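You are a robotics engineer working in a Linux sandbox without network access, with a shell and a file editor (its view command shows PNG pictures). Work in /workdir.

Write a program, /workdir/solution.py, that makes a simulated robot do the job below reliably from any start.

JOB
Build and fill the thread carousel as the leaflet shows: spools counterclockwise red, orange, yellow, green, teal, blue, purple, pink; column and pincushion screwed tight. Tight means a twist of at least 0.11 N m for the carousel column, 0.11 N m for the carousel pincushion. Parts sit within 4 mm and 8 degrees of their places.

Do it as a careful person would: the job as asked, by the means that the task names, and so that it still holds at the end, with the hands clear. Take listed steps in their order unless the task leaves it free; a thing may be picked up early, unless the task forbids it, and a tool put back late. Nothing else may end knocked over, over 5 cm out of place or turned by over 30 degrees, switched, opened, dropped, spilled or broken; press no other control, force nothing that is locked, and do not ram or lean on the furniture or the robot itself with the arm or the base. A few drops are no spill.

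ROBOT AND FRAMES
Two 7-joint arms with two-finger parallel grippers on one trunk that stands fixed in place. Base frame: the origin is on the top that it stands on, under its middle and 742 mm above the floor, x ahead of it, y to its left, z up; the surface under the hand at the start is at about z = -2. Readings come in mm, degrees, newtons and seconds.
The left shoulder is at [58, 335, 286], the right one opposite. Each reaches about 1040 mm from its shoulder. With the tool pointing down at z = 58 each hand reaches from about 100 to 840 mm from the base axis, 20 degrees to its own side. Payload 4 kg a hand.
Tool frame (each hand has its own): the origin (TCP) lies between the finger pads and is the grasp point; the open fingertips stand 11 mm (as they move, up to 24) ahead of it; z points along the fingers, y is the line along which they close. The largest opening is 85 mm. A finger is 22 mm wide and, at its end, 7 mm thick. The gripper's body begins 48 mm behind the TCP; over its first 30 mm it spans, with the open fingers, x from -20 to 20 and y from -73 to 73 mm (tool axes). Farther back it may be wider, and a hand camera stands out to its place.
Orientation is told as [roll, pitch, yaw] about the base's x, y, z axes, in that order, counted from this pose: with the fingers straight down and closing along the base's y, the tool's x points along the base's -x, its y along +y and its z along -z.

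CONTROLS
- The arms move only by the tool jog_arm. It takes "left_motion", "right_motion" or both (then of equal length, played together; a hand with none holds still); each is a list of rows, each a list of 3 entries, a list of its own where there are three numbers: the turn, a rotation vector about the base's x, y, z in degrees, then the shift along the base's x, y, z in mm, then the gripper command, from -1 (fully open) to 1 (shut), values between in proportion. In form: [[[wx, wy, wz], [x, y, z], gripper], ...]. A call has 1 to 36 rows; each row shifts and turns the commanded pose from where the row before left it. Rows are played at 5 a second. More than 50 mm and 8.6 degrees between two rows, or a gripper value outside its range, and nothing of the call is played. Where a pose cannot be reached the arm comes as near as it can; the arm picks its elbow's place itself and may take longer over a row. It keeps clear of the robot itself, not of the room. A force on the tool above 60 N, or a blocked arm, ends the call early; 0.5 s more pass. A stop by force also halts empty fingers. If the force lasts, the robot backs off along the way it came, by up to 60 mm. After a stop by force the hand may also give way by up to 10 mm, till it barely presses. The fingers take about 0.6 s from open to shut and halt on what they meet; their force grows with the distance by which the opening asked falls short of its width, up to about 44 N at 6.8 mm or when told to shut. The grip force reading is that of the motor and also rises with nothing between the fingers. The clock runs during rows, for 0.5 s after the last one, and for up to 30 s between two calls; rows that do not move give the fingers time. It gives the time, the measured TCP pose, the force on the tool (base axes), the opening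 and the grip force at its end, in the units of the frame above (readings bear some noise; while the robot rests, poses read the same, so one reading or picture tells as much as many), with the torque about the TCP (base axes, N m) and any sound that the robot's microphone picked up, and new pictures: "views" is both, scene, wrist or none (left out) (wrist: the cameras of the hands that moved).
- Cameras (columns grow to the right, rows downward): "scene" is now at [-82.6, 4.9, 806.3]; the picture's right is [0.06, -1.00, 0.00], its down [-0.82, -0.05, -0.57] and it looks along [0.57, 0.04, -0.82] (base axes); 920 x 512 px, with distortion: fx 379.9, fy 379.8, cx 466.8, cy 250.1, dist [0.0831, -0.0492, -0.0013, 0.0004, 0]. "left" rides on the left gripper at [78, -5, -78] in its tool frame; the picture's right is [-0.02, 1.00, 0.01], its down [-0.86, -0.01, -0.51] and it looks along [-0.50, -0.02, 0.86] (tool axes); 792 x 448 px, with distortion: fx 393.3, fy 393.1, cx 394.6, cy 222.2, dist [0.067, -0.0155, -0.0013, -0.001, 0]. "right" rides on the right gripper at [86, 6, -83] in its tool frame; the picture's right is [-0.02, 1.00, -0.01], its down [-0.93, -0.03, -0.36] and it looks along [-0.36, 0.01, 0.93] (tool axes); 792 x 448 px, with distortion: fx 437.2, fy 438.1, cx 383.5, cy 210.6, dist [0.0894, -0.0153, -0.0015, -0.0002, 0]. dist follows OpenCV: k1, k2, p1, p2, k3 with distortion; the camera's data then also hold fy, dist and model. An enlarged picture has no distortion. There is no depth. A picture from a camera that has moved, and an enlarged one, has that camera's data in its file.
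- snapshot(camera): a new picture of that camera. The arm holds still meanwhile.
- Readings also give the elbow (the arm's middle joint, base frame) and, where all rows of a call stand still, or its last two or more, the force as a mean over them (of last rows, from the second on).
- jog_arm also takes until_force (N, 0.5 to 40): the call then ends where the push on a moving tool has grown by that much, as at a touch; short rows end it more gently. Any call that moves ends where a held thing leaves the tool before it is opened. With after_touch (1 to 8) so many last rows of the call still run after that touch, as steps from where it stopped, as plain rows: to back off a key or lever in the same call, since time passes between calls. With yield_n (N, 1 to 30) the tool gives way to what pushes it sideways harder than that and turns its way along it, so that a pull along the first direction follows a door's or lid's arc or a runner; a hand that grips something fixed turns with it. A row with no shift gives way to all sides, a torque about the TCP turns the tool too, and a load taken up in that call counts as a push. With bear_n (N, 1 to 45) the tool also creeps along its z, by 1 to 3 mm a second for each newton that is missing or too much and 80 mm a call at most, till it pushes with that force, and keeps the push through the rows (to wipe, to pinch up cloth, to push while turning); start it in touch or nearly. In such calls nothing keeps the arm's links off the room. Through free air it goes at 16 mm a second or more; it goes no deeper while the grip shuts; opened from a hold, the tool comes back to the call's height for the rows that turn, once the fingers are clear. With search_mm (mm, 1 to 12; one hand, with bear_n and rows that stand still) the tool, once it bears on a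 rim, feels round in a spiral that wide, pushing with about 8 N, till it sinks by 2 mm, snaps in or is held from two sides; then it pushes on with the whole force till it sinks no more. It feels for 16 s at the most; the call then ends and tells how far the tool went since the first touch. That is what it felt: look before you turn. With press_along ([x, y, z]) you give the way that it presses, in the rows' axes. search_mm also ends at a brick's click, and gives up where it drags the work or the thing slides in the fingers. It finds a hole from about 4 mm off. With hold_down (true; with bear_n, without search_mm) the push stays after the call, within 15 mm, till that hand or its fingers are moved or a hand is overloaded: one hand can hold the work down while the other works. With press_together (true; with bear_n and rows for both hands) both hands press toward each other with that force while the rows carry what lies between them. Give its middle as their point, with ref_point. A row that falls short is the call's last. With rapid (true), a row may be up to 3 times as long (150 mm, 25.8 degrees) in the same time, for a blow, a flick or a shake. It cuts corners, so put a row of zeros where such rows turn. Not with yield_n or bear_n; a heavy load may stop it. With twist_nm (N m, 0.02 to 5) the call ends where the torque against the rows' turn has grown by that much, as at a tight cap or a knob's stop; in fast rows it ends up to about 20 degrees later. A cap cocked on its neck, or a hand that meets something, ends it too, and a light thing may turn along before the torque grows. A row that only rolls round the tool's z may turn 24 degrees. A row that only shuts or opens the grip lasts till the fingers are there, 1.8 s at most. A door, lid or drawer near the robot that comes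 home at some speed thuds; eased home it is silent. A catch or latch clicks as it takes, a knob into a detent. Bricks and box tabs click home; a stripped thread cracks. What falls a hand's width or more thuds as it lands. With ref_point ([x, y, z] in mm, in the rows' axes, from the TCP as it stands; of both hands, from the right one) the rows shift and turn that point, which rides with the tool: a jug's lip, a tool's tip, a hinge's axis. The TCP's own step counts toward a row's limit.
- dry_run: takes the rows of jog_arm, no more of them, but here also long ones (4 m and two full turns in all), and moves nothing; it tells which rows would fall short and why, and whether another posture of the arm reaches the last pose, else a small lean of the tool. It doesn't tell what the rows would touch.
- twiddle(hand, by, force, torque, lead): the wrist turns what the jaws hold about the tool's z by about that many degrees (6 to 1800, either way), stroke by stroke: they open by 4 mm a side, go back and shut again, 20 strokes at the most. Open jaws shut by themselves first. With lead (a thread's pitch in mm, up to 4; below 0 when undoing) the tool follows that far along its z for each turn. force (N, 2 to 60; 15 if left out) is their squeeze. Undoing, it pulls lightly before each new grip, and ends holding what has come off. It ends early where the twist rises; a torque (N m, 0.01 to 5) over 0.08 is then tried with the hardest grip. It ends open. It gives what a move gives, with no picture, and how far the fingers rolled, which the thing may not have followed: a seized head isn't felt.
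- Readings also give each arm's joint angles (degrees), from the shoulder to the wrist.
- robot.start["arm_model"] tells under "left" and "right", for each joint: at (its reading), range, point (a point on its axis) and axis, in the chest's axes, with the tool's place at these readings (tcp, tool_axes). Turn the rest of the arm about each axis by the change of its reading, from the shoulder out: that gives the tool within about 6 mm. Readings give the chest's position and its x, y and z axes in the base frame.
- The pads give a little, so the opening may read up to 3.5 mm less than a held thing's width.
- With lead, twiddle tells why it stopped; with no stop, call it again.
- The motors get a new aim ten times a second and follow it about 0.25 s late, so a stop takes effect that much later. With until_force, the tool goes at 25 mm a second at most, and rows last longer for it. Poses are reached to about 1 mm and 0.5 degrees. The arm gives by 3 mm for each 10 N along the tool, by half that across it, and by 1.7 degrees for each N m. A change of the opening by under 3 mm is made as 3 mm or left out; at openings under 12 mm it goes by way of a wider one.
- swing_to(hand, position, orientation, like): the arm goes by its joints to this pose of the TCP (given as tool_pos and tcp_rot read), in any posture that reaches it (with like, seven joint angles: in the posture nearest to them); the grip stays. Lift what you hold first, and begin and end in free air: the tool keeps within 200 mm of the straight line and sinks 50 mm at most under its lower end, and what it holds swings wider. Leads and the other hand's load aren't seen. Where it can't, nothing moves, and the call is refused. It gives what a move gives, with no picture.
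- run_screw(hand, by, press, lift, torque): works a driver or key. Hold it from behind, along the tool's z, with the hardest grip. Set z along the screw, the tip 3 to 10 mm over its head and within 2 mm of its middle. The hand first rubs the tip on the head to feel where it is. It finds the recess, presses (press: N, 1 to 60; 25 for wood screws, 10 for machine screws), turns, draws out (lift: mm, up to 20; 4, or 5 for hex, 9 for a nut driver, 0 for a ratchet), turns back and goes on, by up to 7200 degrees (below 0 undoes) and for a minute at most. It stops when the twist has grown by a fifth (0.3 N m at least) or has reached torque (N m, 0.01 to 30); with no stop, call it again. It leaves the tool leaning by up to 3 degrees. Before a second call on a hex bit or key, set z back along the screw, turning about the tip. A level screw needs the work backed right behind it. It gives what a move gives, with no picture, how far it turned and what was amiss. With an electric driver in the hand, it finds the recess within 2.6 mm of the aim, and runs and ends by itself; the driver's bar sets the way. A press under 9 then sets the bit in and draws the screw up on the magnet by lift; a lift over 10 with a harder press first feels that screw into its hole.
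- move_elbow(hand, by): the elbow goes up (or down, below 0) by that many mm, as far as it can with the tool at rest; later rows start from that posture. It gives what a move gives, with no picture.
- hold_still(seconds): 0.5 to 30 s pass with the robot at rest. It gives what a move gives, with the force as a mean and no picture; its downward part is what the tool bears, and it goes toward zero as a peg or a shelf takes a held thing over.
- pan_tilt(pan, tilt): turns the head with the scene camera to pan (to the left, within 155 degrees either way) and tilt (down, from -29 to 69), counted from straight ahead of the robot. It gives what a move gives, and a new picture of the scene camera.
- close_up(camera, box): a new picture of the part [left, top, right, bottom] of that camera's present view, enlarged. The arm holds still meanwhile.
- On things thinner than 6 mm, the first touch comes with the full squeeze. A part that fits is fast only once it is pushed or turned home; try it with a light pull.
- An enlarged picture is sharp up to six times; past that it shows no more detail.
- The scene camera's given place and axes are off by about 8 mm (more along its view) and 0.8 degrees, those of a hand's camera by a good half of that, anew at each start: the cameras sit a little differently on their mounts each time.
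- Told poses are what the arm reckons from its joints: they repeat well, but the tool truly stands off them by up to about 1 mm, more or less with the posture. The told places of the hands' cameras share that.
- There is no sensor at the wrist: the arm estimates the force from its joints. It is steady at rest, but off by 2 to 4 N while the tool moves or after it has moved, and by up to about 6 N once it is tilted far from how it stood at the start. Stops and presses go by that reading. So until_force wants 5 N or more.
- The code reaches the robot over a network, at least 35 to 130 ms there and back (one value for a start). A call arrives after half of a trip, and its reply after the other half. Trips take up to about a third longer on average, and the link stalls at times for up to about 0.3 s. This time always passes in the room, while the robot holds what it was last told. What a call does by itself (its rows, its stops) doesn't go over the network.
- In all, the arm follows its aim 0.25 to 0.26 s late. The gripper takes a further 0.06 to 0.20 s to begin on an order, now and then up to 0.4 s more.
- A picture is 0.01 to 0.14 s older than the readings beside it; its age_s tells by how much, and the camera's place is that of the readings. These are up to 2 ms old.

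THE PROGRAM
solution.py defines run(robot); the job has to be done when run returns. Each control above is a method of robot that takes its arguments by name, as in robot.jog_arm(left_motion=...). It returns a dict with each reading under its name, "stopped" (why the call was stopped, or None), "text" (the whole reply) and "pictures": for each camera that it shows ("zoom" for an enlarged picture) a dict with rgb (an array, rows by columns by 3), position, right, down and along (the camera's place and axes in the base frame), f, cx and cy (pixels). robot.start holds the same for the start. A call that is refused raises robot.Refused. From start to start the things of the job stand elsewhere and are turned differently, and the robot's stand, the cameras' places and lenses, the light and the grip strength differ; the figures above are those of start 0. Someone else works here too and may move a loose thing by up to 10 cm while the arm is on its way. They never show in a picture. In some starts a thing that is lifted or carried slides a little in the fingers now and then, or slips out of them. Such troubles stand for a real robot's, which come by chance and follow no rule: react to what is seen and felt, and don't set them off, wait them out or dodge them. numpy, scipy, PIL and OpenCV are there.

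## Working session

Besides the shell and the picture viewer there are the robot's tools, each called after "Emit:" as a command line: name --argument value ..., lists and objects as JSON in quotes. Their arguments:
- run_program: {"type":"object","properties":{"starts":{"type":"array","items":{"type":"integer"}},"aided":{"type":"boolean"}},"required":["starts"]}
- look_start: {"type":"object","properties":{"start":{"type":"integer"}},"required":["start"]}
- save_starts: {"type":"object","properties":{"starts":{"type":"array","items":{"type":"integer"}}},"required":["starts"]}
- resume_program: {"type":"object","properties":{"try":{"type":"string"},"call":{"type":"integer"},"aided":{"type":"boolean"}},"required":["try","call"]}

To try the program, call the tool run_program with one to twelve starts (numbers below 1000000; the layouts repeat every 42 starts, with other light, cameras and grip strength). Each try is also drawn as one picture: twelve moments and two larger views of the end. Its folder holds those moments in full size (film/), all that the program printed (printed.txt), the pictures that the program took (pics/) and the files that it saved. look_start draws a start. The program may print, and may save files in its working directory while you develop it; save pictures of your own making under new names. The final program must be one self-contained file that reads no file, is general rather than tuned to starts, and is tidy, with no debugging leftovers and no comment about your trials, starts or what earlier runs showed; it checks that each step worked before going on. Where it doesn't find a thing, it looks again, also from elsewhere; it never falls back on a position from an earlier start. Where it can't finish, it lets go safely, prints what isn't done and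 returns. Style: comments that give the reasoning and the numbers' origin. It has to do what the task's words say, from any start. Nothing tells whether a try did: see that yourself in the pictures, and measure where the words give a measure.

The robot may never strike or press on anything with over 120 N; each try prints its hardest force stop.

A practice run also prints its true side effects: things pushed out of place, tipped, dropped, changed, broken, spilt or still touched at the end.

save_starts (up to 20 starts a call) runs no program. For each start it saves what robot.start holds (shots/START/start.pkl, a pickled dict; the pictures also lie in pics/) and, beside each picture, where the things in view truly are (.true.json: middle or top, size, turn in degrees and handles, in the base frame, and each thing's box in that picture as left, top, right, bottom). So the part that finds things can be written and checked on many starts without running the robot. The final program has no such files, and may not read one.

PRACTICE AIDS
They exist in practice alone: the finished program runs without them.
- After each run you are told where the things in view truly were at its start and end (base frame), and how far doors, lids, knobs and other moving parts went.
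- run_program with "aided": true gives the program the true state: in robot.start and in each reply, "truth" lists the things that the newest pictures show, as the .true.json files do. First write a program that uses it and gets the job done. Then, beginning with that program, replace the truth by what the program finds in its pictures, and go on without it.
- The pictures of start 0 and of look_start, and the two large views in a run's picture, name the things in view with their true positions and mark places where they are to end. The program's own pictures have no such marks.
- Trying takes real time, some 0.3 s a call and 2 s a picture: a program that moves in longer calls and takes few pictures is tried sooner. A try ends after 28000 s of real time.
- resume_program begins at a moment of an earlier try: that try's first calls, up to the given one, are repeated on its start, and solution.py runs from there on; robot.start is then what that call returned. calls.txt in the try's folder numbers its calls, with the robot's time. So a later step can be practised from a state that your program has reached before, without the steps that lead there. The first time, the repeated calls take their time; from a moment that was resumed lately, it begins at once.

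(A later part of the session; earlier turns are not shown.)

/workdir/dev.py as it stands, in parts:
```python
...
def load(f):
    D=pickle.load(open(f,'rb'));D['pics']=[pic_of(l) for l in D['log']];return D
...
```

```bash
cd /workdir && python3 - <<'E'
import pickle,numpy as np
for s in range(20):
    S=pickle.load(open(f'shots/{s}/start.pkl','rb'));print(s,*[np.round(S[h+k]).astype(int) for h in('left','right') for k in ('_joint angles','_tool_pos')])
print(S['arm_model']['left'].keys(),{k:v for k,v in S['arm_model']['right'].items() if k not in('range',)})
E
```

```text
0 [-22  34 -57  81  29  80 145] [523 242 274] [ -8  19 -45  90  14  77 142] [ 429 -164  306]
1 [-52  37 -93  92  37  91 139] [437 324 323] [ 25  26 -15  80   7  75 140] [457 -52 274]
2 [128 -32  76  96  31  93 128] [389 246 353] [  0  20 -38  86  13  78 141] [ 439 -138  311]
3 [-47  37 -89  90  37  89 138] [450 306 317] [ 26  13 -16  89   4  78 137] [368 -80 323]
4 [  24   24   41   82  -16   79 -163] [521 349 299] [ -6  17 -40  83  11  84 145] [ 429 -164  350]
5 [  0  17 -34  89  10  76 146] [431 160 306] [-20  26 -48  87  20  76 149] [ 489 -236  279]
6 [-18  28 -48  88  21  74 147] [494 228 263] [-11  19 -46  92  14  75 143] [ 426 -172  298]
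7 [133 -41  69  95  38 100 117] [390 245 354] [  0  22 -36  93  14  70 141] [ 437 -143  261]
8 [ -7  15 -37  91  10  77 148] [422 182 312] [ -1  19 -39  83  12  82 142] [ 437 -143  329]
9 [ -6  17 -39  90  11  77 145] [426 172 309] [-22  19 -54 100  17  69 143] [ 412 -204  265]
10 [-11  19 -26  94   9  69 164] [470 273 262] [  9  24 -31  87  13  73 138] [ 447 -107  273]
11 [-32  37 -79  83  36  89 135] [485 245 312] [  9  22 -27  90  10  71 142] [ 443 -124  269]
12 [  6  23 -34  87  13  73 139] [445 116 276] [-14  19 -52  85  14  83 142] [ 426 -172  340]
13 [  1  22 -38  91  14  72 139] [440 135 269] [-35  32 -74  83  30  88 142] [ 475 -264  328]
14 [  30   23   55   94  -20   74 -151] [480 391 269] [  0  23 -43  83  16  80 137] [ 443 -120  309]
15 [-41  29 -70  80  27  90 153] [480 317 349] [ 36  16  -8  83   2  82 136] [373 -46 336]
16 [  22   35   55   80  -28   80 -147] [552 406 262] [ 33  29  -7  79   3  72 140] [459 -29 251]
17 [ -1   8 -22  89   3  83 159] [405 216 355] [-20  25 -50  83  19  81 150] [ 488 -239  311]
18 [  7  22 -34  83  12  78 139] [446 111 304] [-36  32 -73  89  31  81 142] [ 472 -270  292]
19 [-12  12 -38  94   7  77 154] [408 211 320] [-18  20 -52  97  17  71 141] [ 420 -189  272]
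dict_keys(['at', 'range', 'point', 'axis', 'slides', 'tcp', 'tool_axes']) {'at': [-17.51, 20.04, -52.19, 97.36, 16.65, 70.75, 141.4], 'point': [[60.0, -330.0, -128.3], [58.4, -335.1, 0.0], [125.2, -362.9, 197.7], [190.7, -379.5, 397.0], [341.3, -251.6, 330.2], [419.4, -189.1, 295.4], [419.4, -188.8, 128.0]], 'axis': [[0.0, 0.0, 1.0], [0.3009, 0.9536, 0.0], [-0.3268, 0.1031, -0.9394], [-0.5234, 0.8079, 0.2708], [-0.7386, -0.5886, 0.3287], [-0.6232, 0.7821, 0.0003], [-0.0007, -0.0009, 1.0]], 'slides': [False, False, False, False, False, False, False], 'tcp': [419.5, -188.7, -14.1], 'tool_axes': [[-1.0, 0.0009, -0.0007], [0.0009, 1.0, 0.0009], [0.0007, 0.0009, -1.0]]}
```

```bash
cd /workdir && ls && wc -l src/* && cat build.sh devlib.py tail_full.py && cat src/00_head.py src/10_geometry.py src/20_shapes.py src/22_dims.py
```

```text
__pycache__
build.sh
data
dev.py
devlib.py
mont.py
pics
rect.py
runs
shots
showtruth.py
solution.py
src
start0
t1.py
t10.py
t2.py
t3.py
t4.py
t5.py
t6.py
t7.py
t8.py
t9.py
tail_full.py
tail_grip.py
tail_sv.py
tune.py
    9 src/00_head.py
   84 src/10_geometry.py
  134 src/20_shapes.py
   37 src/22_dims.py
  221 src/30_vision.py
  215 src/40_robot.py
   99 src/50_bench.py
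  184 src/55_find.py
  138 src/60_plan.py
  126 src/70_job.py
  108 src/75_handle.py
  165 src/80_build.py
 1520 total
#!/bin/bash
# build.sh [dev tail]  -> solution.py
cd /workdir; cat src/[0-9]*.py "$@" > solution.py; python3 -m py_compile solution.py && wc -l solution.py

import pickle,time,traceback,os
np.set_printoptions(precision=1,suppress=True,linewidth=170)
_LOGF=open('log.txt','w');_PICF=open('pics.pkl','wb')
class Proxy:
    def __init__(s,r): s.r=r;s.n=0;s.t=0;s.start=r.start;s.Refused=r.Refused
    def __getattr__(s,k):
        f=getattr(s.r,k)
        def g(**a):
            s.n+=1;out=f(**a);s.t=out.get('time',s.t)
            if out.get('stopped') or 'out of reach' in out['text'] and k!='move_elbow': log('   !',k,out.get('stopped'),[l for l in out['text'].split('\n') if 'reach' in l or 'sound' in l],level=2)
            elif 'sound' in out['text'] or 'heard' in out['text']: log('   sound',[l for l in out['text'].split('\n') if 'sound' in l or 'heard' in l],level=2)
            return out
        return g
PX=None
def log(*a,level=1):
    print(f'[{PX.n} {PX.t:.0f}s]',*a,file=_LOGF,flush=True)
    if level<=SHOW: print(f'[{PX.n}]',*a)
SHOW=0
def keep_all(tag,pics,bench,**k):
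    st=[(p.shape.name,p.pose.p,p.pose.R,p.colour) for p in [bench.mat,bench.easel]+bench.parts]
    pickle.dump(dict(tag=tag,n=PX.n,nbuilt=len(bench.built),state=st,pics=[dict(tag=tag,png=cv2.imencode('.png',p.rgb)[1],cov=cv2.imencode('.png',p.covered)[1],f=p.f,centre=p.centre,told=(p.told.p,p.told.R),eye=(p.eye.p,p.eye.R)) for p in pics],**k),_PICF);_PICF.flush()
SHAPES={s.name:s for s in(BASE,RING,LARGE,SPOOL,COLUMN,SMALL,BOBBIN,THIMBLE,COLLAR,CUSHION,MAT,EASEL)}
class _P(pickle.Pickler):
    def persistent_id(s,o):
        if isinstance(o,Proxy): return 'robot'
        if isinstance(o,(Shape,Wire)): return o.name
        if isinstance(o,type) and globals().get(o.__name__) is o and o.__name__!='Rotation': return '#'+o.__name__
class _U(pickle.Unpickler):
    def persistent_load(s,k): return PX if k=='robot' else globals()[k[1:]] if k[0]=='#' else SHAPES[k]
def checkpoint(job,name):
    log('checkpoint',name,level=2)
    with open(f'state_{PX.n}.pkl','wb') as f:_P(f).dump(job)
def restore(path):
    PX.n=int(path.split('_')[-1][:-4]);return _U(open(path,'rb')).load()
def run(robot):
    global PX
    PX=Proxy(robot)
    job=Builder(PX)
    try:
        job.get_ready();job.build()
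    except BaseException: log(traceback.format_exc()[-700:],level=0)
"""Builds and fills the thread carousel."""
import itertools

import cv2
import numpy as np
from scipy.optimize import least_squares, linear_sum_assignment
from scipy.spatial.transform import Rotation

def log(*a, level=1): print(*a) #DEV

# ---------------------------------------------------------------- geometry

UP = np.array([0.0, 0.0, 1.0])


def norm(v):
    return np.linalg.norm(v, axis=-1)


def unit(v):
    v = np.asarray(v, float)
    return v / np.maximum(norm(v), 1e-12)[..., None]


def level(degrees):
    """The level direction with this bearing."""
    a = np.radians(degrees)
    return np.stack([np.cos(a), np.sin(a), np.zeros_like(a)], -1)


def bearing(v):
    return np.degrees(np.arctan2(v[1], v[0]))


def wrap(degrees):
    return (degrees + 180.0) % 360.0 - 180.0


def turn(rotvec):
    """The rotation matrix of a rotation vector in degrees."""
    return cv2.Rodrigues(np.radians(np.asarray(rotvec, float)))[0]


def rotvec_of(matrix):
    return Rotation.from_matrix(matrix).as_rotvec(degrees=True)


def angle(a, b):
    return np.degrees(np.arccos(np.clip(unit(a) @ unit(b), -1.0, 1.0)))


def swing(a, b):
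    """The rotation vector of the least turn that takes direction a to b."""
    axis = np.cross(a, b)
    if norm(axis) < 1e-9:
        axis = np.cross(a, [0.6, 0.8, 0.0])
    return unit(axis) * angle(a, b)


class Pose:
    """A frame: its origin p, and its axes as the columns of R."""

    def __init__(self, p=(0.0, 0.0, 0.0), R=np.eye(3)):
        self.p = np.array(p, float)
        self.R = R

    def __matmul__(self, other):
        return Pose(self.out(other.p), self.R @ other.R)

    def inverse(self):
        return Pose(-self.p @ self.R, self.R.T)

    def out(self, points):
        return np.asarray(points) @ self.R.T + self.p

    def into(self, points):
        return (np.asarray(points) - self.p) @ self.R

    def shifted(self, by):
        return Pose(self.p + by, self.R)

    def turned(self, rotvec, about):
        R = turn(rotvec)
        return Pose(about + R @ (self.p - about), R @ self.R)

    @property
    def axis(self):
        return self.R[:, 2]

    @property
    def tilt(self):
        return angle(self.axis, UP)


# ---------------------------------------------------------------- the parts

class Shape:
    """A part made of turned bodies, in its own frame (z up its axis, 0 at its foot).

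    A profile lists (radius, height) from the foot's inside, outwards, up and in again.
    A third number weighs how plainly that rim shows as a line (1 if left out).
    `pegs` are further bodies, each as (x, y, profile).
    """

    def __init__(self, name, profile, pegs=(), period=0, reversible=False):
        self.name, self.pegs, self.period, self.reversible = name, pegs, period, reversible
        rims, walls = [], []
        for x, y, points in [(0.0, 0.0, profile), *pegs]:
            rz = np.array([p[:2] for p in points], float)
            normals = unit(np.diff(rz, axis=0)[:, ::-1] * [1, -1])
            below, above = np.vstack([normals[:1], normals]), np.vstack([normals, normals[-1:]])
            rims += [(x, y, *p[:2], (*p, 1.0)[2], *a, *b) for p, a, b in zip(points, below, above)]
            walls += [(x, y, *a, *b) for a, b in zip(rz, np.roll(rz, -1, 0))]
        self.rims, self.walls = np.array(rims), np.array(walls)
        self.profile = np.array([p[:2] for p in profile], float)
        self.radius, self.height = self.profile[:, 0].max(), self.rims[:, 3].max()
        self.middle = UP * self.height / 2
        self.reach = np.hypot(self.radius, self.height / 2)
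        self.skin = self._skin(3.0 if self.radius < 30 else 5.0)

    def _skin(self, step):
        """Points all over the surface, for clearances."""
        points = []
        for x, y, r0, z0, r1, z1 in self.walls:
            count = int(np.ceil(np.hypot(r1 - r0, z1 - z0) / step))
            for share in np.arange(count) / max(count, 1):
                r, z = r0 + share * (r1 - r0), z0 + share * (z1 - z0)
                around = np.linspace(0, 360, int(2 * np.pi * r / step) + 3, endpoint=False)
                points.append(level(around) * r + [x, y, z])
        return np.vstack(points)

    def hides(self, points, eye):
        """Which of the points (own frame) this shape hides from the eye: rays against cones."""
        x, y, r0, z0, r1, z1 = self.walls.T
        ray = eye - points
        px, py, pz = points[:, :1] - x, points[:, 1:2] - y, points[:, 2:]
        dz = np.where(np.abs(ray[:, 2:]) < 1e-3, 1e-3, ray[:, 2:])
        # At the share s of a wall's length, the ray is at the wall's height for t = t0 + s t1.
        t0, t1 = (z0 - pz) / dz, (z1 - z0) / dz
        ax, ay, bx, by = px + t0 * ray[:, :1], py + t0 * ray[:, 1:2], t1 * ray[:, :1], t1 * ray[:, 1:2]
        a = bx * bx + by * by - (r1 - r0) ** 2
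        b = ax * bx + ay * by - r0 * (r1 - r0)
        square = b * b - a * (ax * ax + ay * ay - r0 * r0)
        root, a = np.sqrt(np.maximum(square, 0)), np.where(np.abs(a) < 1e-9, 1e-9, a)
        hidden = False
        for s in ((-b + root) / a, (-b - root) / a):
            t = t0 + s * t1
            hidden = hidden | (square > 0) & (s >= 0) & (s <= 1) & (t > 0) & (t < 1)
        return hidden.any(1)

    def outline(self, eye, step):
        """The lines seen from the eye (own frame), as points, tangents and weights."""
        rims = self.rims[self.rims[:, 2] > 0]
        counts = np.maximum(6, 2 * np.pi * rims[:, 2] / step).astype(int)
        x, y, r, z, weight, ar, az, br, bz = np.repeat(rims, counts, 0).T
        out = level(np.concatenate([np.arange(n) * 360.0 / n for n in counts]))
        points = [out * r[:, None] + np.c_[x, y, z]]
        tangents = [out[:, [1, 0, 2]] * [-1, 1, 0]]
        below, above = out * ar[:, None] + UP * az[:, None], out * br[:, None] + UP * bz[:, None]
        normals = [unit(below + above)]
        # Even a smooth rim shows where the surface turns away from the eye.
        fold = (below * (eye - points[0])).sum(1) * (above * (eye - points[0])).sum(1) < 0
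        weights = [np.maximum(weight, 0.6 * fold)]
        # A wall shows as the two lines along which the sight grazes it.
        x, y, r0, z0, r1, z1 = self.walls[self.walls[:, 5] - self.walls[:, 3] > 1.5].T
        slope = (r1 - r0) / (z1 - z0)
        cosine = (r0 + slope * (eye[2] - z0)) / (np.hypot(eye[0] - x, eye[1] - y) + 1e-9)
        counts = np.where(np.abs(cosine) < 0.9, np.round((z1 - z0) * norm(unit(eye)[:2]) / step), 0)
        i = np.repeat(np.arange(len(x)), counts.astype(int))
        rise = (np.arange(len(i)) - np.searchsorted(i, i) + 0.5) / counts[i] * (z1 - z0)[i]
        for side in (-1, 1):
            out = level(np.degrees(np.arctan2(eye[1] - y, eye[0] - x)[i] + side * np.arccos(cosine[i])))
            points.append(out * (r0[i] + slope[i] * rise)[:, None] + np.c_[x[i], y[i], z0[i] + rise])
            tangents.append(unit(out * slope[i, None] + UP))
            normals.append(out)
            weights.append(np.ones(len(i)))
        points, tangents, normals, weights = map(np.concatenate, (points, tangents, normals, weights))
        seen = weights > 0
        seen[seen] = ~self.hides((points + 0.05 * normals)[seen], eye)
        return points[seen], tangents[seen], weights[seen]

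    def lowest(self, R):
        """The height of the lowest point over the origin, when turned by R."""
        x, y, r, z = self.rims[:, :4].T
        return np.min(np.c_[x, y, z] @ R[2] - r * np.hypot(R[2, 0], R[2, 1]))


class Wire:
    """A thing known by its straight edges, given as chains of corners."""

    period = 360

    def __init__(self, name, *chains):
        self.name = name
        self.edges = np.array([pair for chain in chains for pair in zip(chain, chain[1:])], float)
        self.middle = self.edges.mean((0, 1))
        self.reach = norm(self.edges - self.middle).max()
        self.skin = self.outline(None, 3.0)[0]

    def outline(self, eye, step):
        lines = [np.linspace(a, b, int(norm(b - a) / step) + 2) for a, b in self.edges]
        tangents = np.concatenate([unit(np.gradient(line, axis=0)) for line in lines])
        return np.concatenate(lines), tangents, np.ones(len(tangents))


class Slab(Wire):
    """A level rectangle with a border. It hides what stands low behind it."""

    def __init__(self, name, half, border):
        signs = np.array([(1, 1), (-1, 1), (-1, -1), (1, -1), (1, 1)])
        super().__init__(name, *(np.c_[signs * (half - inset), np.zeros(5)] for inset in (0, border)))
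        self.half, self.radius, self.height = half, self.reach, 0.0

    def hides(self, points, eye):
        crossing = points + (eye - points) * points[:, 2:] / (points[:, 2:] - eye[2])
        return (points[:, 2] < -2) & (np.abs(crossing[:, :2]) < self.half).all(1)


def circle_of(profile, radius, bearings):
    return [(*(level(b) * radius)[:2], profile) for b in bearings]


def stud(top):
    """The end of a 10 mm spindle: 12 mm of M8 thread, both steps chamfered."""
    return [(5, top - 13, 0.5), (4, top - 12, 0.5), (3.9, top - 1.2, 0.5), (3, top), (0, top)]


# Sizes in mm, measured on the parts with calibrated hand cameras.
BORE = 5.3
BASE = Shape("base", [(0, 0), (70, 0, 0.3), (70, 10), (66, 14, 0), (58, 15), (54, 20), (5, 20, 0.3), *stud(75)])
RING = Shape("bearing ring", [(BORE, 0, 0.5), (16, 0, 0.5), (17, 1), (17, 11), (16, 12, 0.5), (BORE, 12)],
             reversible=True)
LARGE = Shape("large turntable",
              [(BORE, 0, 0.3), (89, 0, 0), (90, 1, 0.4), (90, 7), (89, 8, 0.6), (20, 8, 0.2), (18, 10, 0),
               (18, 29), (17, 30, 0.6), (BORE, 30, 2)],
              circle_of([(2.9, 8, 0.4), (2.9, 38.8, 0.7), (1.75, 40, 0.7), (0, 40)], 68, range(0, 360, 45)),
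              period=45)
SPOOL = Shape("spool", [(3.3, 0), (4.55, -0.1), (12.4, -0.1), (15, 0, 0.7), (15.5, 1, 0.4), (15.5, 3, 0.7),
                        (14.4, 4.6, 0.5), (14.4, 39.4, 0.5), (15.5, 41, 0.7), (15.5, 43, 0.4), (15, 44, 0.7),
                        (12.4, 44.1), (4.55, 44.1), (3.3, 44)], reversible=True)
COLUMN = Shape("column", [(4, 0), (12.2, 0, 0.3), (13, 0.8, 0.7), (13, 22, 0.3), (11.7, 23.5, 0), (13, 25, 0.3),
                          (13, 49), (12, 50, 0.7), (5, 50, 0.5), *stud(106)])
SMALL = Shape("small turntable",
              [(BORE, 0, 0.3), (59, 0, 0), (60, 1, 0.4), (60, 7), (59, 8, 0.6), (20, 8, 0.2), (18, 10, 0),
               (18, 27), (17, 28, 0.6), (BORE, 28, 2)],
              circle_of([(2.7, 8, 0.4), (2.7, 24, 0.7), (1.7, 25, 0.7), (0, 25)], 44, (0, 120, 240))
              + circle_of([(6.2, 8, 0.4), (6.2, 22), (4.2, 24, 0.7), (0, 24)], 44, (60, 180, 300)),
              period=120)
BOBBIN = Shape("bobbin", [(3, 0), (10.5, 0), (10.5, 1, 0.5), (9.7, 1, 0.4), (9.7, 11, 0.4), (10.5, 11, 0.5),
                          (10.5, 12), (3, 12)], reversible=True)
THIMBLE = Shape("thimble", [(7, 0), (10.1, 0, 0.7), (10.2, 2.2, 0.7), (9.4, 2.8, 0), (9, 17.1, 0),
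                            (7.45, 20.8, 0.7), (0, 22)])
COLLAR = Shape("collar", [(BORE, 0), (10, 0, 0.7), (11, 1), (11, 15), (10, 16, 0.7), (BORE, 16)], reversible=True)
CUSHION = Shape("pincushion", [(4, 0), (21.2, 0, 0.3), (22.2, 1), (22.2, 15, 0.7), (21.2, 16, 0.5), (19, 16, 0),
                               (23.9, 22.5, 0), (22.4, 29, 0), (16.8, 34, 0), (9, 36.2, 0), (0, 36.2)])


# The mat lies on the table; its grey field has a border of 4 mm.
MAT_HALF, MAT_THICKNESS = np.array([142.0, 378.0]), 10.0
MAT = Slab("mat", MAT_HALF, 4.0)
# The leaflet leans back by 30 degrees on its easel; the origin is under its lower edge.
EASEL_HALF, EASEL_HEIGHT = 212.0, 266.0
EASEL = Wire("easel", [(0, 212, 4), (-152, 212, 266), (-152, -212, 266), (0, -212, 4), (0, 212, 4)],
             [(-80, 212, 3), (-192, 212, 3), (-192, -212, 3), (-80, -212, 3)])
```

```bash
cd /workdir && cat src/30_vision.py src/40_robot.py
```

```text
# ---------------------------------------------------------------- seeing

FAINT = 0.015  # slope of log brightness per pixel that just stands out from the grain


class Picture:
    """An enlarged picture: a plain pinhole view from the pose `eye` (right, down, along)."""

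    def __init__(self, data, error=Pose()):
        self.rgb = data["rgb"]
        self.f, self.centre = data["f"], np.array([data["cx"], data["cy"]])
        self.size = np.array(self.rgb.shape[1::-1])
        self.told = camera_pose(data)
        self.eye = self.told @ error
        self.covered = np.zeros(self.rgb.shape[:2], np.uint8)
        self._tones, self._strokes = {}, {}

    def project(self, points):
        q = self.eye.into(points)
        return q[..., :2] / np.maximum(q[..., 2:], 1.0) * self.f + self.centre

    def ray(self, pixels):
        q = (np.asarray(pixels) - self.centre) / self.f
        return q @ self.eye.R[:, :2].T + self.eye.axis

    def on_level(self, pixels, z):
        ray = self.ray(pixels)
        return self.eye.p + ray * (z - self.eye.p[2]) / ray[..., 2:]

    def scale(self, point):
        """Pixels to the millimetre at that point."""
        return self.f / max(self.eye.into(point)[2], 1.0)

    def shows(self, pixels):
        inside = ((pixels > 3) & (pixels < self.size - 4)).all(-1)
        u, v = np.clip(pixels, 0, self.size - 1).astype(int).T
        return inside & (self.covered[v, u] == 0)

    def cover(self, points):
        """Marks what lies behind a convex body with these corners as not to be used."""
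        hull = cv2.convexHull(np.clip(self.project(points), -2e4, 2e4).astype(np.int32))
        cv2.fillConvexPoly(self.covered, hull, 1)

    def tones(self, shrink=1):
        """Log brightness, so that an edge counts the same in the shade as in the light."""
        if shrink not in self._tones:
            smooth = cv2.GaussianBlur(self.rgb.astype(np.float32), (0, 0), 0.5 * shrink + 0.3)
            self._tones[shrink] = np.log(smooth + 30.0)
        return self._tones[shrink]

    def strokes(self, shrink, faint=FAINT):
        """Edge directions as doubled angles, of length 1 on a clear edge, on a coarser grid."""
        if (shrink, faint) not in self._strokes:
            tones = self.tones(shrink)[::shrink, ::shrink]
            gx, gy = (cv2.Scharr(tones, -1, *d) / 32 for d in ((1, 0), (0, 1)))
            field = np.dstack([(gx * gx - gy * gy).mean(2), 2 * (gx * gy).mean(2)])
            field /= (gx * gx + gy * gy).mean(2)[..., None] + shrink * faint ** 2
            field[self.covered[::shrink, ::shrink] > 0] = 0
            self._strokes[shrink, faint] = field
        return self._strokes[shrink, faint]


def camera_pose(data):
    axes = np.array([data["right"], data["down"], data["along"]]).T
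    return Pose(data["position"], Rotation.from_matrix(axes).as_matrix())


def trace(picture, shape, pose, spacing, others=()):
    """The shape's lines in the picture: own points, pixels, normals and weights."""
    step = spacing / picture.scale(pose.out(shape.middle))
    own, tangents, weights = shape.outline(pose.into(picture.eye.p), step)
    points = pose.out(own)
    pixels = picture.project(points)
    along = picture.project(pose.out(own + 0.01 * step * tangents)) - pixels
    seen = picture.shows(pixels)
    for other in others:
        seen[seen] = ~other.shape.hides(other.pose.into(points[seen]), other.pose.into(picture.eye.p))
    weights = weights * np.minimum(norm(along) / (0.01 * spacing), 1.0)
    return own[seen], pixels[seen], unit(along[seen, ::-1] * [1, -1]), weights[seen]


def in_line(picture, shape, pose, others):
    """Those of the others that may hide some of the shape."""
    eye, middle = picture.eye.p, pose.out(shape.middle)
    sight = middle + unit(eye - middle) * np.arange(0, min(norm(eye - middle), 300), 5.0)[:, None]
    return [other for other in others if other.distance(sight).min() < shape.reach]


def edges_across(picture, pixels, normals, span):
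    """Up to five edges on each normal within `span` pixels: their offsets and how sure (0..1)."""
    shrink = max(1, int(span / 10))
    offsets = np.arange(-int(span / shrink) - 2, int(span / shrink) + 3) * shrink
    tangents = normals[:, ::-1] * [1, -1]
    line = pixels[:, None] + offsets[:, None] * normals[:, None]
    left, mid, right = (
        cv2.remap(picture.tones(shrink), (line + k * shrink * tangents[:, None]).astype(np.float32),
                  None, cv2.INTER_LINEAR, borderMode=cv2.BORDER_REPLICATE) for k in (-1.5, 0, 1.5))
    mean = (left + mid + right) / 3
    across = (((mean[:, 2:] - mean[:, :-2]) / 2) ** 2).mean(2)
    along = (((right - left)[:, 1:-1] / 3) ** 2).mean(2)
    slope = np.sqrt(across)
    a, b, c = slope[:, :-2], slope[:, 1:-1], slope[:, 2:]
    sure = (across / (across + 8 * along + FAINT ** 2))[:, 1:-1] ** 2 * ((b > a) & (b >= c))
    where = offsets[2:-2] + shrink * np.clip((c - a) / (2 * (2 * b - a - c) + 1e-9), -0.5, 0.5)
    best = np.argsort(-sure / (1 + np.abs(where) / span), 1)[:, :5]
    return np.take_along_axis(where, best, 1), np.take_along_axis(sure, best, 1)


class Fit:
    """A pose found in pictures. `score` is the share of the shape's lines that lie on edges,
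    `length` how much line was in view (mm), and `matches` holds, for each picture, the
    matched points with their normals, their places along these, and their weights."""

    def __init__(self, shape, pose, score=0.0, length=0.0, matches=()):
        self.shape, self.pose, self.score, self.length, self.matches = shape, pose, score, length, matches


def refine(pictures, shape, pose, slack=2.0, tilt=20.0, height=20.0, others=(), prior=None):
    """Draws the shape's lines onto the edges of the pictures, from up to `slack` mm away.

    `tilt` (degrees) and `height` (mm) tell how far the pose is expected to differ in these
    from `prior`, which is the starting pose unless given.
    """
    prior = prior or pose
    stiffness = np.diag(1 / np.array([tilt, tilt, 30.0, 30.0, 30.0, height]) ** 2)
    finest = max(picture.scale(pose.out(shape.middle)) for picture in pictures)
    hiding = [in_line(picture, shape, pose, others) for picture in pictures]
    rounds = max(2, int(np.log2(max(slack * finest, 1.0))) + 1)
    for blur in np.geomspace(slack, 1.0 / finest, rounds).tolist() + [1.0 / finest]:
        middle = pose.out(shape.middle)
        found = []
        for picture, others in zip(pictures, hiding):
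            scale = picture.scale(middle)
            spacing = np.clip(scale * shape.reach / 30, 3.0, 8.0)
            own, pixels, normals, weights = trace(picture, shape, pose, spacing, others)
            if len(own) < 12:
                continue
            width = max(blur * scale, 1.0)
            points = pose.out(own)
            q = picture.eye.into(points)
            pull = np.c_[normals, -(normals * q[:, :2]).sum(1) / q[:, 2]] * picture.f / q[:, 2:]
            pull = pull @ picture.eye.R.T
            jacobian = np.c_[np.radians(np.cross(points - middle, pull)), pull]
            found.append((jacobian, *edges_across(picture, pixels, normals, 2.5 * width), weights,
                          np.full(len(own), width), weights * spacing / scale,
                          own, normals, (pixels * normals).sum(1)))
        if not found:
            return Fit(shape, pose)
        jacobian, offsets, sure, weights, widths, lengths, own, normals, places = map(np.concatenate, zip(*found))
        drift = np.r_[swing(prior.axis, pose.axis), middle - prior.out(shape.middle)]
        step = np.zeros(6)
        for narrowing in (1.0, 1.0, 0.85, 0.85, 0.7, 0.7):
            width = np.maximum(widths * narrowing, 1.0)
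            near = sure * np.exp(-0.5 * ((offsets - (jacobian @ step)[:, None]) / width[:, None]) ** 2)
            aim = (near * offsets).sum(1) / (near.sum(1) + 1e-9)
            trust = weights * near.max(1)
            # Neighbouring points share their errors, so a point counts as a tenth of a measurement.
            weighted = jacobian.T * (0.1 * trust / width ** 2)
            step = np.linalg.solve(weighted @ jacobian + stiffness, weighted @ aim - stiffness @ drift)
        if not shape.period:
            step[:3] -= pose.axis * (step[:3] @ pose.axis)
        pose = pose.turned(step[:3], middle).shifted(step[3:])
    return Fit(shape, pose, trust.sum() / weights.sum(), lengths.sum(), (own, normals, places + aim, trust))


def sweep(picture, shape, pose, span, grain, others=()):
    """Slides the shape's lines over the picture by up to `span` mm, in steps of about
    `grain` mm. Gives the map of their agreement with its edges, and its step in pixels."""
    scale = picture.scale(pose.out(shape.middle))
    shrink = max(1, int(round(scale * grain)))
    reach = int(span * scale / shrink) + 1
    _, pixels, normals, weights = trace(picture, shape, pose, 1.5 * shrink, others)
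    if len(pixels) < 12:
        return np.zeros((1, 1)), shrink
    cells = np.round(pixels / shrink).astype(int)
    low, high = cells.min(0), cells.max(0) + 1
    stencil = np.zeros((*(high - low)[::-1], 2), np.float32)
    nx, ny = normals.T
    np.add.at(stencil, tuple((cells - low).T[::-1]), np.c_[nx * nx - ny * ny, 2 * nx * ny] * weights[:, None])
    field = cv2.copyMakeBorder(picture.strokes(shrink), *[reach + 1] * 4, cv2.BORDER_CONSTANT)
    window = field[low[1] + 1:high[1] + 2 * reach + 1, low[0] + 1:high[0] + 2 * reach + 1]
    return cv2.matchTemplate(window, stencil, cv2.TM_CCORR) / weights.sum(), shrink


def slide(picture, shape, pose, span, grain=1.0, others=()):
    """The best agreement of a sweep, and the pose, at the same height, that has it."""
    agreement, shrink = sweep(picture, shape, pose, span, grain, others)
    _, best, _, cell = cv2.minMaxLoc(agreement)
    middle = pose.out(shape.middle)
    pixel = picture.project(middle) + (np.array(cell) - len(agreement) // 2) * shrink
    return best, pose.shifted(picture.on_level(pixel, middle[2]) - middle)


def locate(pictures, shape, guesses, span, grain=1.5, best=3, others=(), **priors):
    """The best fit from these guesses, each up to `span` mm off; they are sifted in the first picture."""
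    hiding = in_line(pictures[0], shape, guesses[0], others)
    tries = sorted((slide(pictures[0], shape, guess, span, grain, hiding) for guess in guesses), key=lambda t: -t[0])
    fits = [refine(pictures, shape, pose, 2 * grain, others=others, **priors) for _, pose in tries[:best]]
    return max(fits, key=lambda fit: fit.score)


def calibrate(sightings, error, leeway):
    """Finds a camera's mounting error from fits of things at known places.

    `sightings` lists (picture, fit, place). All places may be off together by about `leeway` mm.
    Gives the error, that shift, and the worst picture's mean miss in mm.
    """
    def misses(x):
        for picture, fit, place in sightings:
            picture.eye = picture.told @ Pose(x[:3], turn(x[3:6]))
            own, normals, places, trust = fit.matches
            pixels = picture.project(place.out(own) + x[6:])
            yield ((pixels * normals).sum(1) - places) * np.sqrt(trust) / picture.scale(place.p)

    # The cameras sit within about 8 mm and 0.8 degrees of their told poses.
    spread = np.repeat([8.0, 0.8, leeway], 3)
    start = np.r_[error.p, rotvec_of(error.R), 0, 0, 0]
    x = least_squares(lambda x: np.concatenate([*misses(x), 0.5 * x / spread]), start, loss="soft_l1").x
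    return Pose(x[:3], turn(x[3:6])), x[6:], max(np.abs(miss).mean() for miss in misses(x))


# ---------------------------------------------------------------- the robot

class Trouble(Exception):
    """A step did not work out; the job takes stock and tries again."""


DOWN = np.diag([-1.0, 1.0, -1.0])         # the tool's axes at roll = pitch = yaw = 0
UPPER_ARM, FOREARM, HAND = 421, 314, 310  # mm between the joints, from robot.start["arm_model"]
WIDEST = 85.0
TOUCH = 9.0                               # N; the force reading wanders by up to 4 N in a move


def attitude(yaw, back=UP):
    """The tool's axes at this yaw, with the wrist in the direction `back` from the fingers."""
    return turn(swing(UP, back)) @ turn(UP * yaw) @ DOWN


def lean_and_yaw(R):
    lean = swing(UP, -R[:, 2])
    return lean, bearing((turn(-lean) @ R @ DOWN)[:, 0])


def tip_reach(opening):
    """How far the fingertips stand ahead of the TCP: they swing on 57.5 mm links, from 11 to 24 mm."""
    return np.sqrt(57.5 ** 2 - (opening / 2 - 5.7) ** 2) - 33.0


def finger_boxes(opening):
    """Both fingers as boxes (low and high corner, tool frame): the pad, then its rib and links in steps."""
    inner, tip = opening / 2, tip_reach(opening)
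    steps = [(11, 8, 0, 38), (8, 15, 4, 14), (11, 21, 14, 25), (14, 27, 25, 36), (20, 33, 36, 55)]
    boxes = [[(-x, inner, tip - far), (x, inner + thick, tip - near)] for x, thick, near, far in steps]
    boxes = np.array(boxes + [[(-20, 8, -95), (20, 75, tip - 55)]], float)
    mirrored = boxes.copy()
    mirrored[:, :, 1] = -boxes[:, ::-1, 1]
    return np.concatenate([boxes, mirrored])


# The palm, the gripper's body, the wrist, and the housings on its two sides, each with some mm to spare.
HAND_BOXES = np.array([[(-20, -40, -64), (20, 40, -58)], [(-40, -45, -140), (40, 45, -62)],
                       [(-52, -52, -360), (52, 52, -125)], [(-74, -24, -140), (-35, 24, -80)],
                       [(30, -50, -178), (90, 50, -128)]], float)


def corners(boxes):
    choice = np.array(list(itertools.product((0, 1), repeat=3)))
    return np.reshape(boxes, (-1, 2, 3))[:, choice, [0, 1, 2]].reshape(-1, 3)


class Camera:
    """Takes enlarged pictures. `error` leads from its told pose to its true one."""

    def __init__(self, robot, name):
        self.robot, self.name = robot, name
        self.lens = robot.start["pictures"][name]
        self.size = np.array(self.lens["rgb"].shape[1::-1])
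        self.told = camera_pose(self.lens)
        self.error = Pose()

    def shoot(self, points):
        """A picture just wide enough for these points, enlarged six times at most."""
        q = (self.told @ self.error).into(points)
        flat = np.clip(q[:, :2] / np.maximum(q[:, 2:], 1.0), -1.3, 1.3)
        r2 = np.minimum((flat ** 2).sum(1, keepdims=True), 1.5)
        k1, k2 = self.lens["dist"][:2]
        pixels = flat * (1 + k1 * r2 + k2 * r2 ** 2) * self.lens["f"] + [self.lens["cx"], self.lens["cy"]]
        low, high = np.clip(pixels.min(0), 0, self.size), np.clip(pixels.max(0), 0, self.size)
        half = self.size / 2 * np.clip(((high - low) / self.size).max(), 1 / 6, 1.0)
        centre = np.clip((low + high) / 2, half, self.size - half)
        box = np.r_[centre - half, centre + half].round(2).tolist()
        return Picture(self.robot.close_up(camera=self.name, box=box)["pictures"]["zoom"], self.error)


def ball(centre, radius):
    return centre + radius * unit([d for d in itertools.product((-1, 0, 1), repeat=3) if any(d)])


class Arm:
    """One arm with its gripper and camera. `aim` is the commanded pose, `tool` the measured one.
    `load` is the part in the fingers, if any, and `held` its pose in the tool frame."""

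    def __init__(self, robot, side):
        self.robot, self.side = robot, side
        self.home = Pose([400, 500 if side == "left" else -500, 300], attitude(180))
        self.shoulder = np.add(robot.start["chest position"], robot.start["arm_model"][side]["point"][1])
        self.camera = Camera(robot, side)
        self.mount, self.load, self.held = Pose(), None, Pose()
        self.read(robot.start)
        self.mount = self.tool.inverse() @ camera_pose(self.camera.lens)
        self.read(robot.start)
        self.aim, self.grip = self.tool, -1.0

    def read(self, reply):
        def get(name):
            return np.array(reply[f"{self.side}_{name}"], float)
        self.tool = Pose(get("tool_pos"), Rotation.from_euler("xyz", get("tcp_rot"), degrees=True).as_matrix() @ DOWN)
        self.opening, self.force, self.torque = float(get("opening")), get("wrist_force"), get("torque")
        self.joints, self.elbow = get("joint angles"), get("elbow")
        self.camera.told = self.tool @ self.mount
        if self.load:
            self.load.pose = self.tool @ self.held
        return reply

    @property
    def eye(self):
        """The camera's true pose in the tool frame."""
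        return self.mount @ self.camera.error

    def boxes(self, opening):
        camera = [[(35, self.eye.p[1] - 20, -128), self.eye.p + [24, 20, 9]]]
        return np.concatenate([finger_boxes(opening), HAND_BOXES, camera])

    def posture(self, tool):
        """Elbow, wrist, wrist bend and wrist twist (joints 6 and 7) with the elbow straight up."""
        wrist = tool.p - HAND * tool.axis
        span = min(norm(wrist - self.shoulder), UPPER_ARM + FOREARM - 0.1)
        out = unit(wrist - self.shoulder)
        foot = (span ** 2 + UPPER_ARM ** 2 - FOREARM ** 2) / (2 * span)
        elbow = self.shoulder + foot * out + np.sqrt(max(UPPER_ARM ** 2 - foot ** 2, 0)) * unit(UP - out * out[2])
        forearm = unit(wrist - elbow)
        return elbow, wrist, angle(forearm, tool.axis), bearing(forearm @ tool.R)

    def stretch(self, tool):
        """How far the wrist is from the ends of its reach (735 mm at most): 1 or more is comfortable, 0 the limit."""
        span = norm(tool.p - HAND * tool.axis - self.shoulder)
        return min((725 - span) / 25, (span - 230) / 50)

    def ease(self, tool):
        """The same for all of the arm: the wrist bends by 117 degrees at most, and twists by 175."""
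        _, _, bend, twist = self.posture(tool)
        return min(self.stretch(tool), (112 - bend) / 10, (bend - 15) / 15, (160 - abs(twist)) / 25)

    def strain(self, tool):
        """Ranks poses: low for those that are comfortable and near the present one."""
        return abs(self.posture(tool)[3] - self.posture(self.aim)[3]) / 150 - min(self.ease(tool), 1.5)

    def way(self, start, end, stride=40.0):
        """Poses from one to the other, a row apart, turning the way that the wrist allows."""
        (lean0, yaw0), (lean1, yaw1) = lean_and_yaw(start.R), lean_and_yaw(end.R)
        free = self.posture(end)[3] - self.posture(start)[3]
        free += bearing(end.p - self.shoulder) - bearing(start.p - self.shoulder)
        spin = free + wrap(yaw1 - yaw0 - free)
        # The pace swells and fades (1.4 times the mean at most); a row may turn 8.6 degrees.
        count = int(1.4 * max(norm(end.p - start.p) / stride, np.hypot(spin, 1.5 * norm(lean1 - lean0)) / 7.5)) + 1
        time = np.arange(1, count + 1) / count
        return [Pose(start.p + s * (end.p - start.p),
                     turn(lean0 + s * (lean1 - lean0)) @ turn(UP * (yaw0 + s * spin)) @ DOWN)
                for s in time - 0.4 * np.sin(2 * np.pi * time) / (2 * np.pi)]

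    def play(self, poses, **options):
        """Plays the poses as rows. Tells whether they all ran, with no stop and none out of reach."""
        for first in range(0, len(poses), 36):
            chunk = poses[first:first + 36]
            rows = [[rotvec_of(b.R @ a.R.T).tolist(), (b.p - a.p).tolist(), self.grip]
                    for a, b in zip([self.aim] + chunk, chunk)]
            self.reply = self.read(self.robot.jog_arm(**{f"{self.side}_motion": rows}, **options))
            self.aim = chunk[-1]
            short = self.reply["stopped"] or "out of reach" in self.reply["text"]
            # A stop resets the commanded pose; in free air the arm is within 1 mm and 0.5 degrees of it.
            if short or norm(self.aim.p - self.tool.p) > 4 or norm(rotvec_of(self.aim.R.T @ self.tool.R)) > 2:
                self.aim = self.tool
                return False
        return True

    def go(self, *targets, stride=40.0, **options):
        poses = []
        for target in targets:
            poses += self.way(poses[-1] if poses else self.aim, target, stride)
        return self.play(poses, **options)

    def move(self, *targets, stride=40.0):
        """A move through free air, ending at rest so that pictures agree with the readings."""
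        if not self.go(*targets, targets[-1], stride=stride):
            raise Trouble(f"the {self.side} hand did not get to {targets[-1].p.round()}")

    def feel(self, target, slow=0.0):
        """A straight move that ends at a touch. Its first `slow` mm and its last 3 are crept,
        as a stop comes a quarter of a second late. Tells whether the tool got within 2.5 mm."""
        length = norm(target.p - self.aim.p)
        marks = [0.0]
        while marks[-1] < length:
            marks.append(marks[-1] + (4.5 if slow <= marks[-1] < length - 7 else 1.5))
        self.play([target.shifted(unit(self.aim.p - target.p) * max(length - mark, 0)) for mark in marks],
                  until_force=TOUCH)
        return norm(self.tool.p - target.p) < 2.5

    def trim(self, target):
        """Comes down to the target in three steps, taking out the millimetre by which the joints stick."""
        for share in (1 / 3, 1 / 2, 1):
            miss = target.p - self.tool.p
            self.play([Pose(self.aim.p + miss * [0.8, 0.8, share], target.R)])

    def jaws(self, opening):
        self.grip = float(np.clip(1 - 2 * opening / WIDEST, -1, 1))
        self.play([self.aim] * 2)

    def raise_elbow(self):
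        """The elbow drifts sideways over many moves; up is where `posture` expects it."""
        elbow = self.posture(self.tool)[0]
        if norm(elbow - self.elbow) > 90:
            self.read(self.robot.move_elbow(hand=self.side, by=float(elbow[2] - self.elbow[2] + 5)))

    def view(self, point, distance, twist=0.0, back=UP):
        """The tool pose that puts the point in the middle of the picture, at that distance."""
        R = attitude(bearing(point - self.shoulder) + 180 + twist, back)
        return Pose(point - R @ self.eye.out(UP * distance), R)

    def shoot(self, points):
        picture = self.camera.shoot(points)
        for box in finger_boxes(self.opening):
            if box[0, 2] > -90:
                picture.cover(self.tool.out(corners(box + [[-0.7], [0.7]])))
        return picture
```

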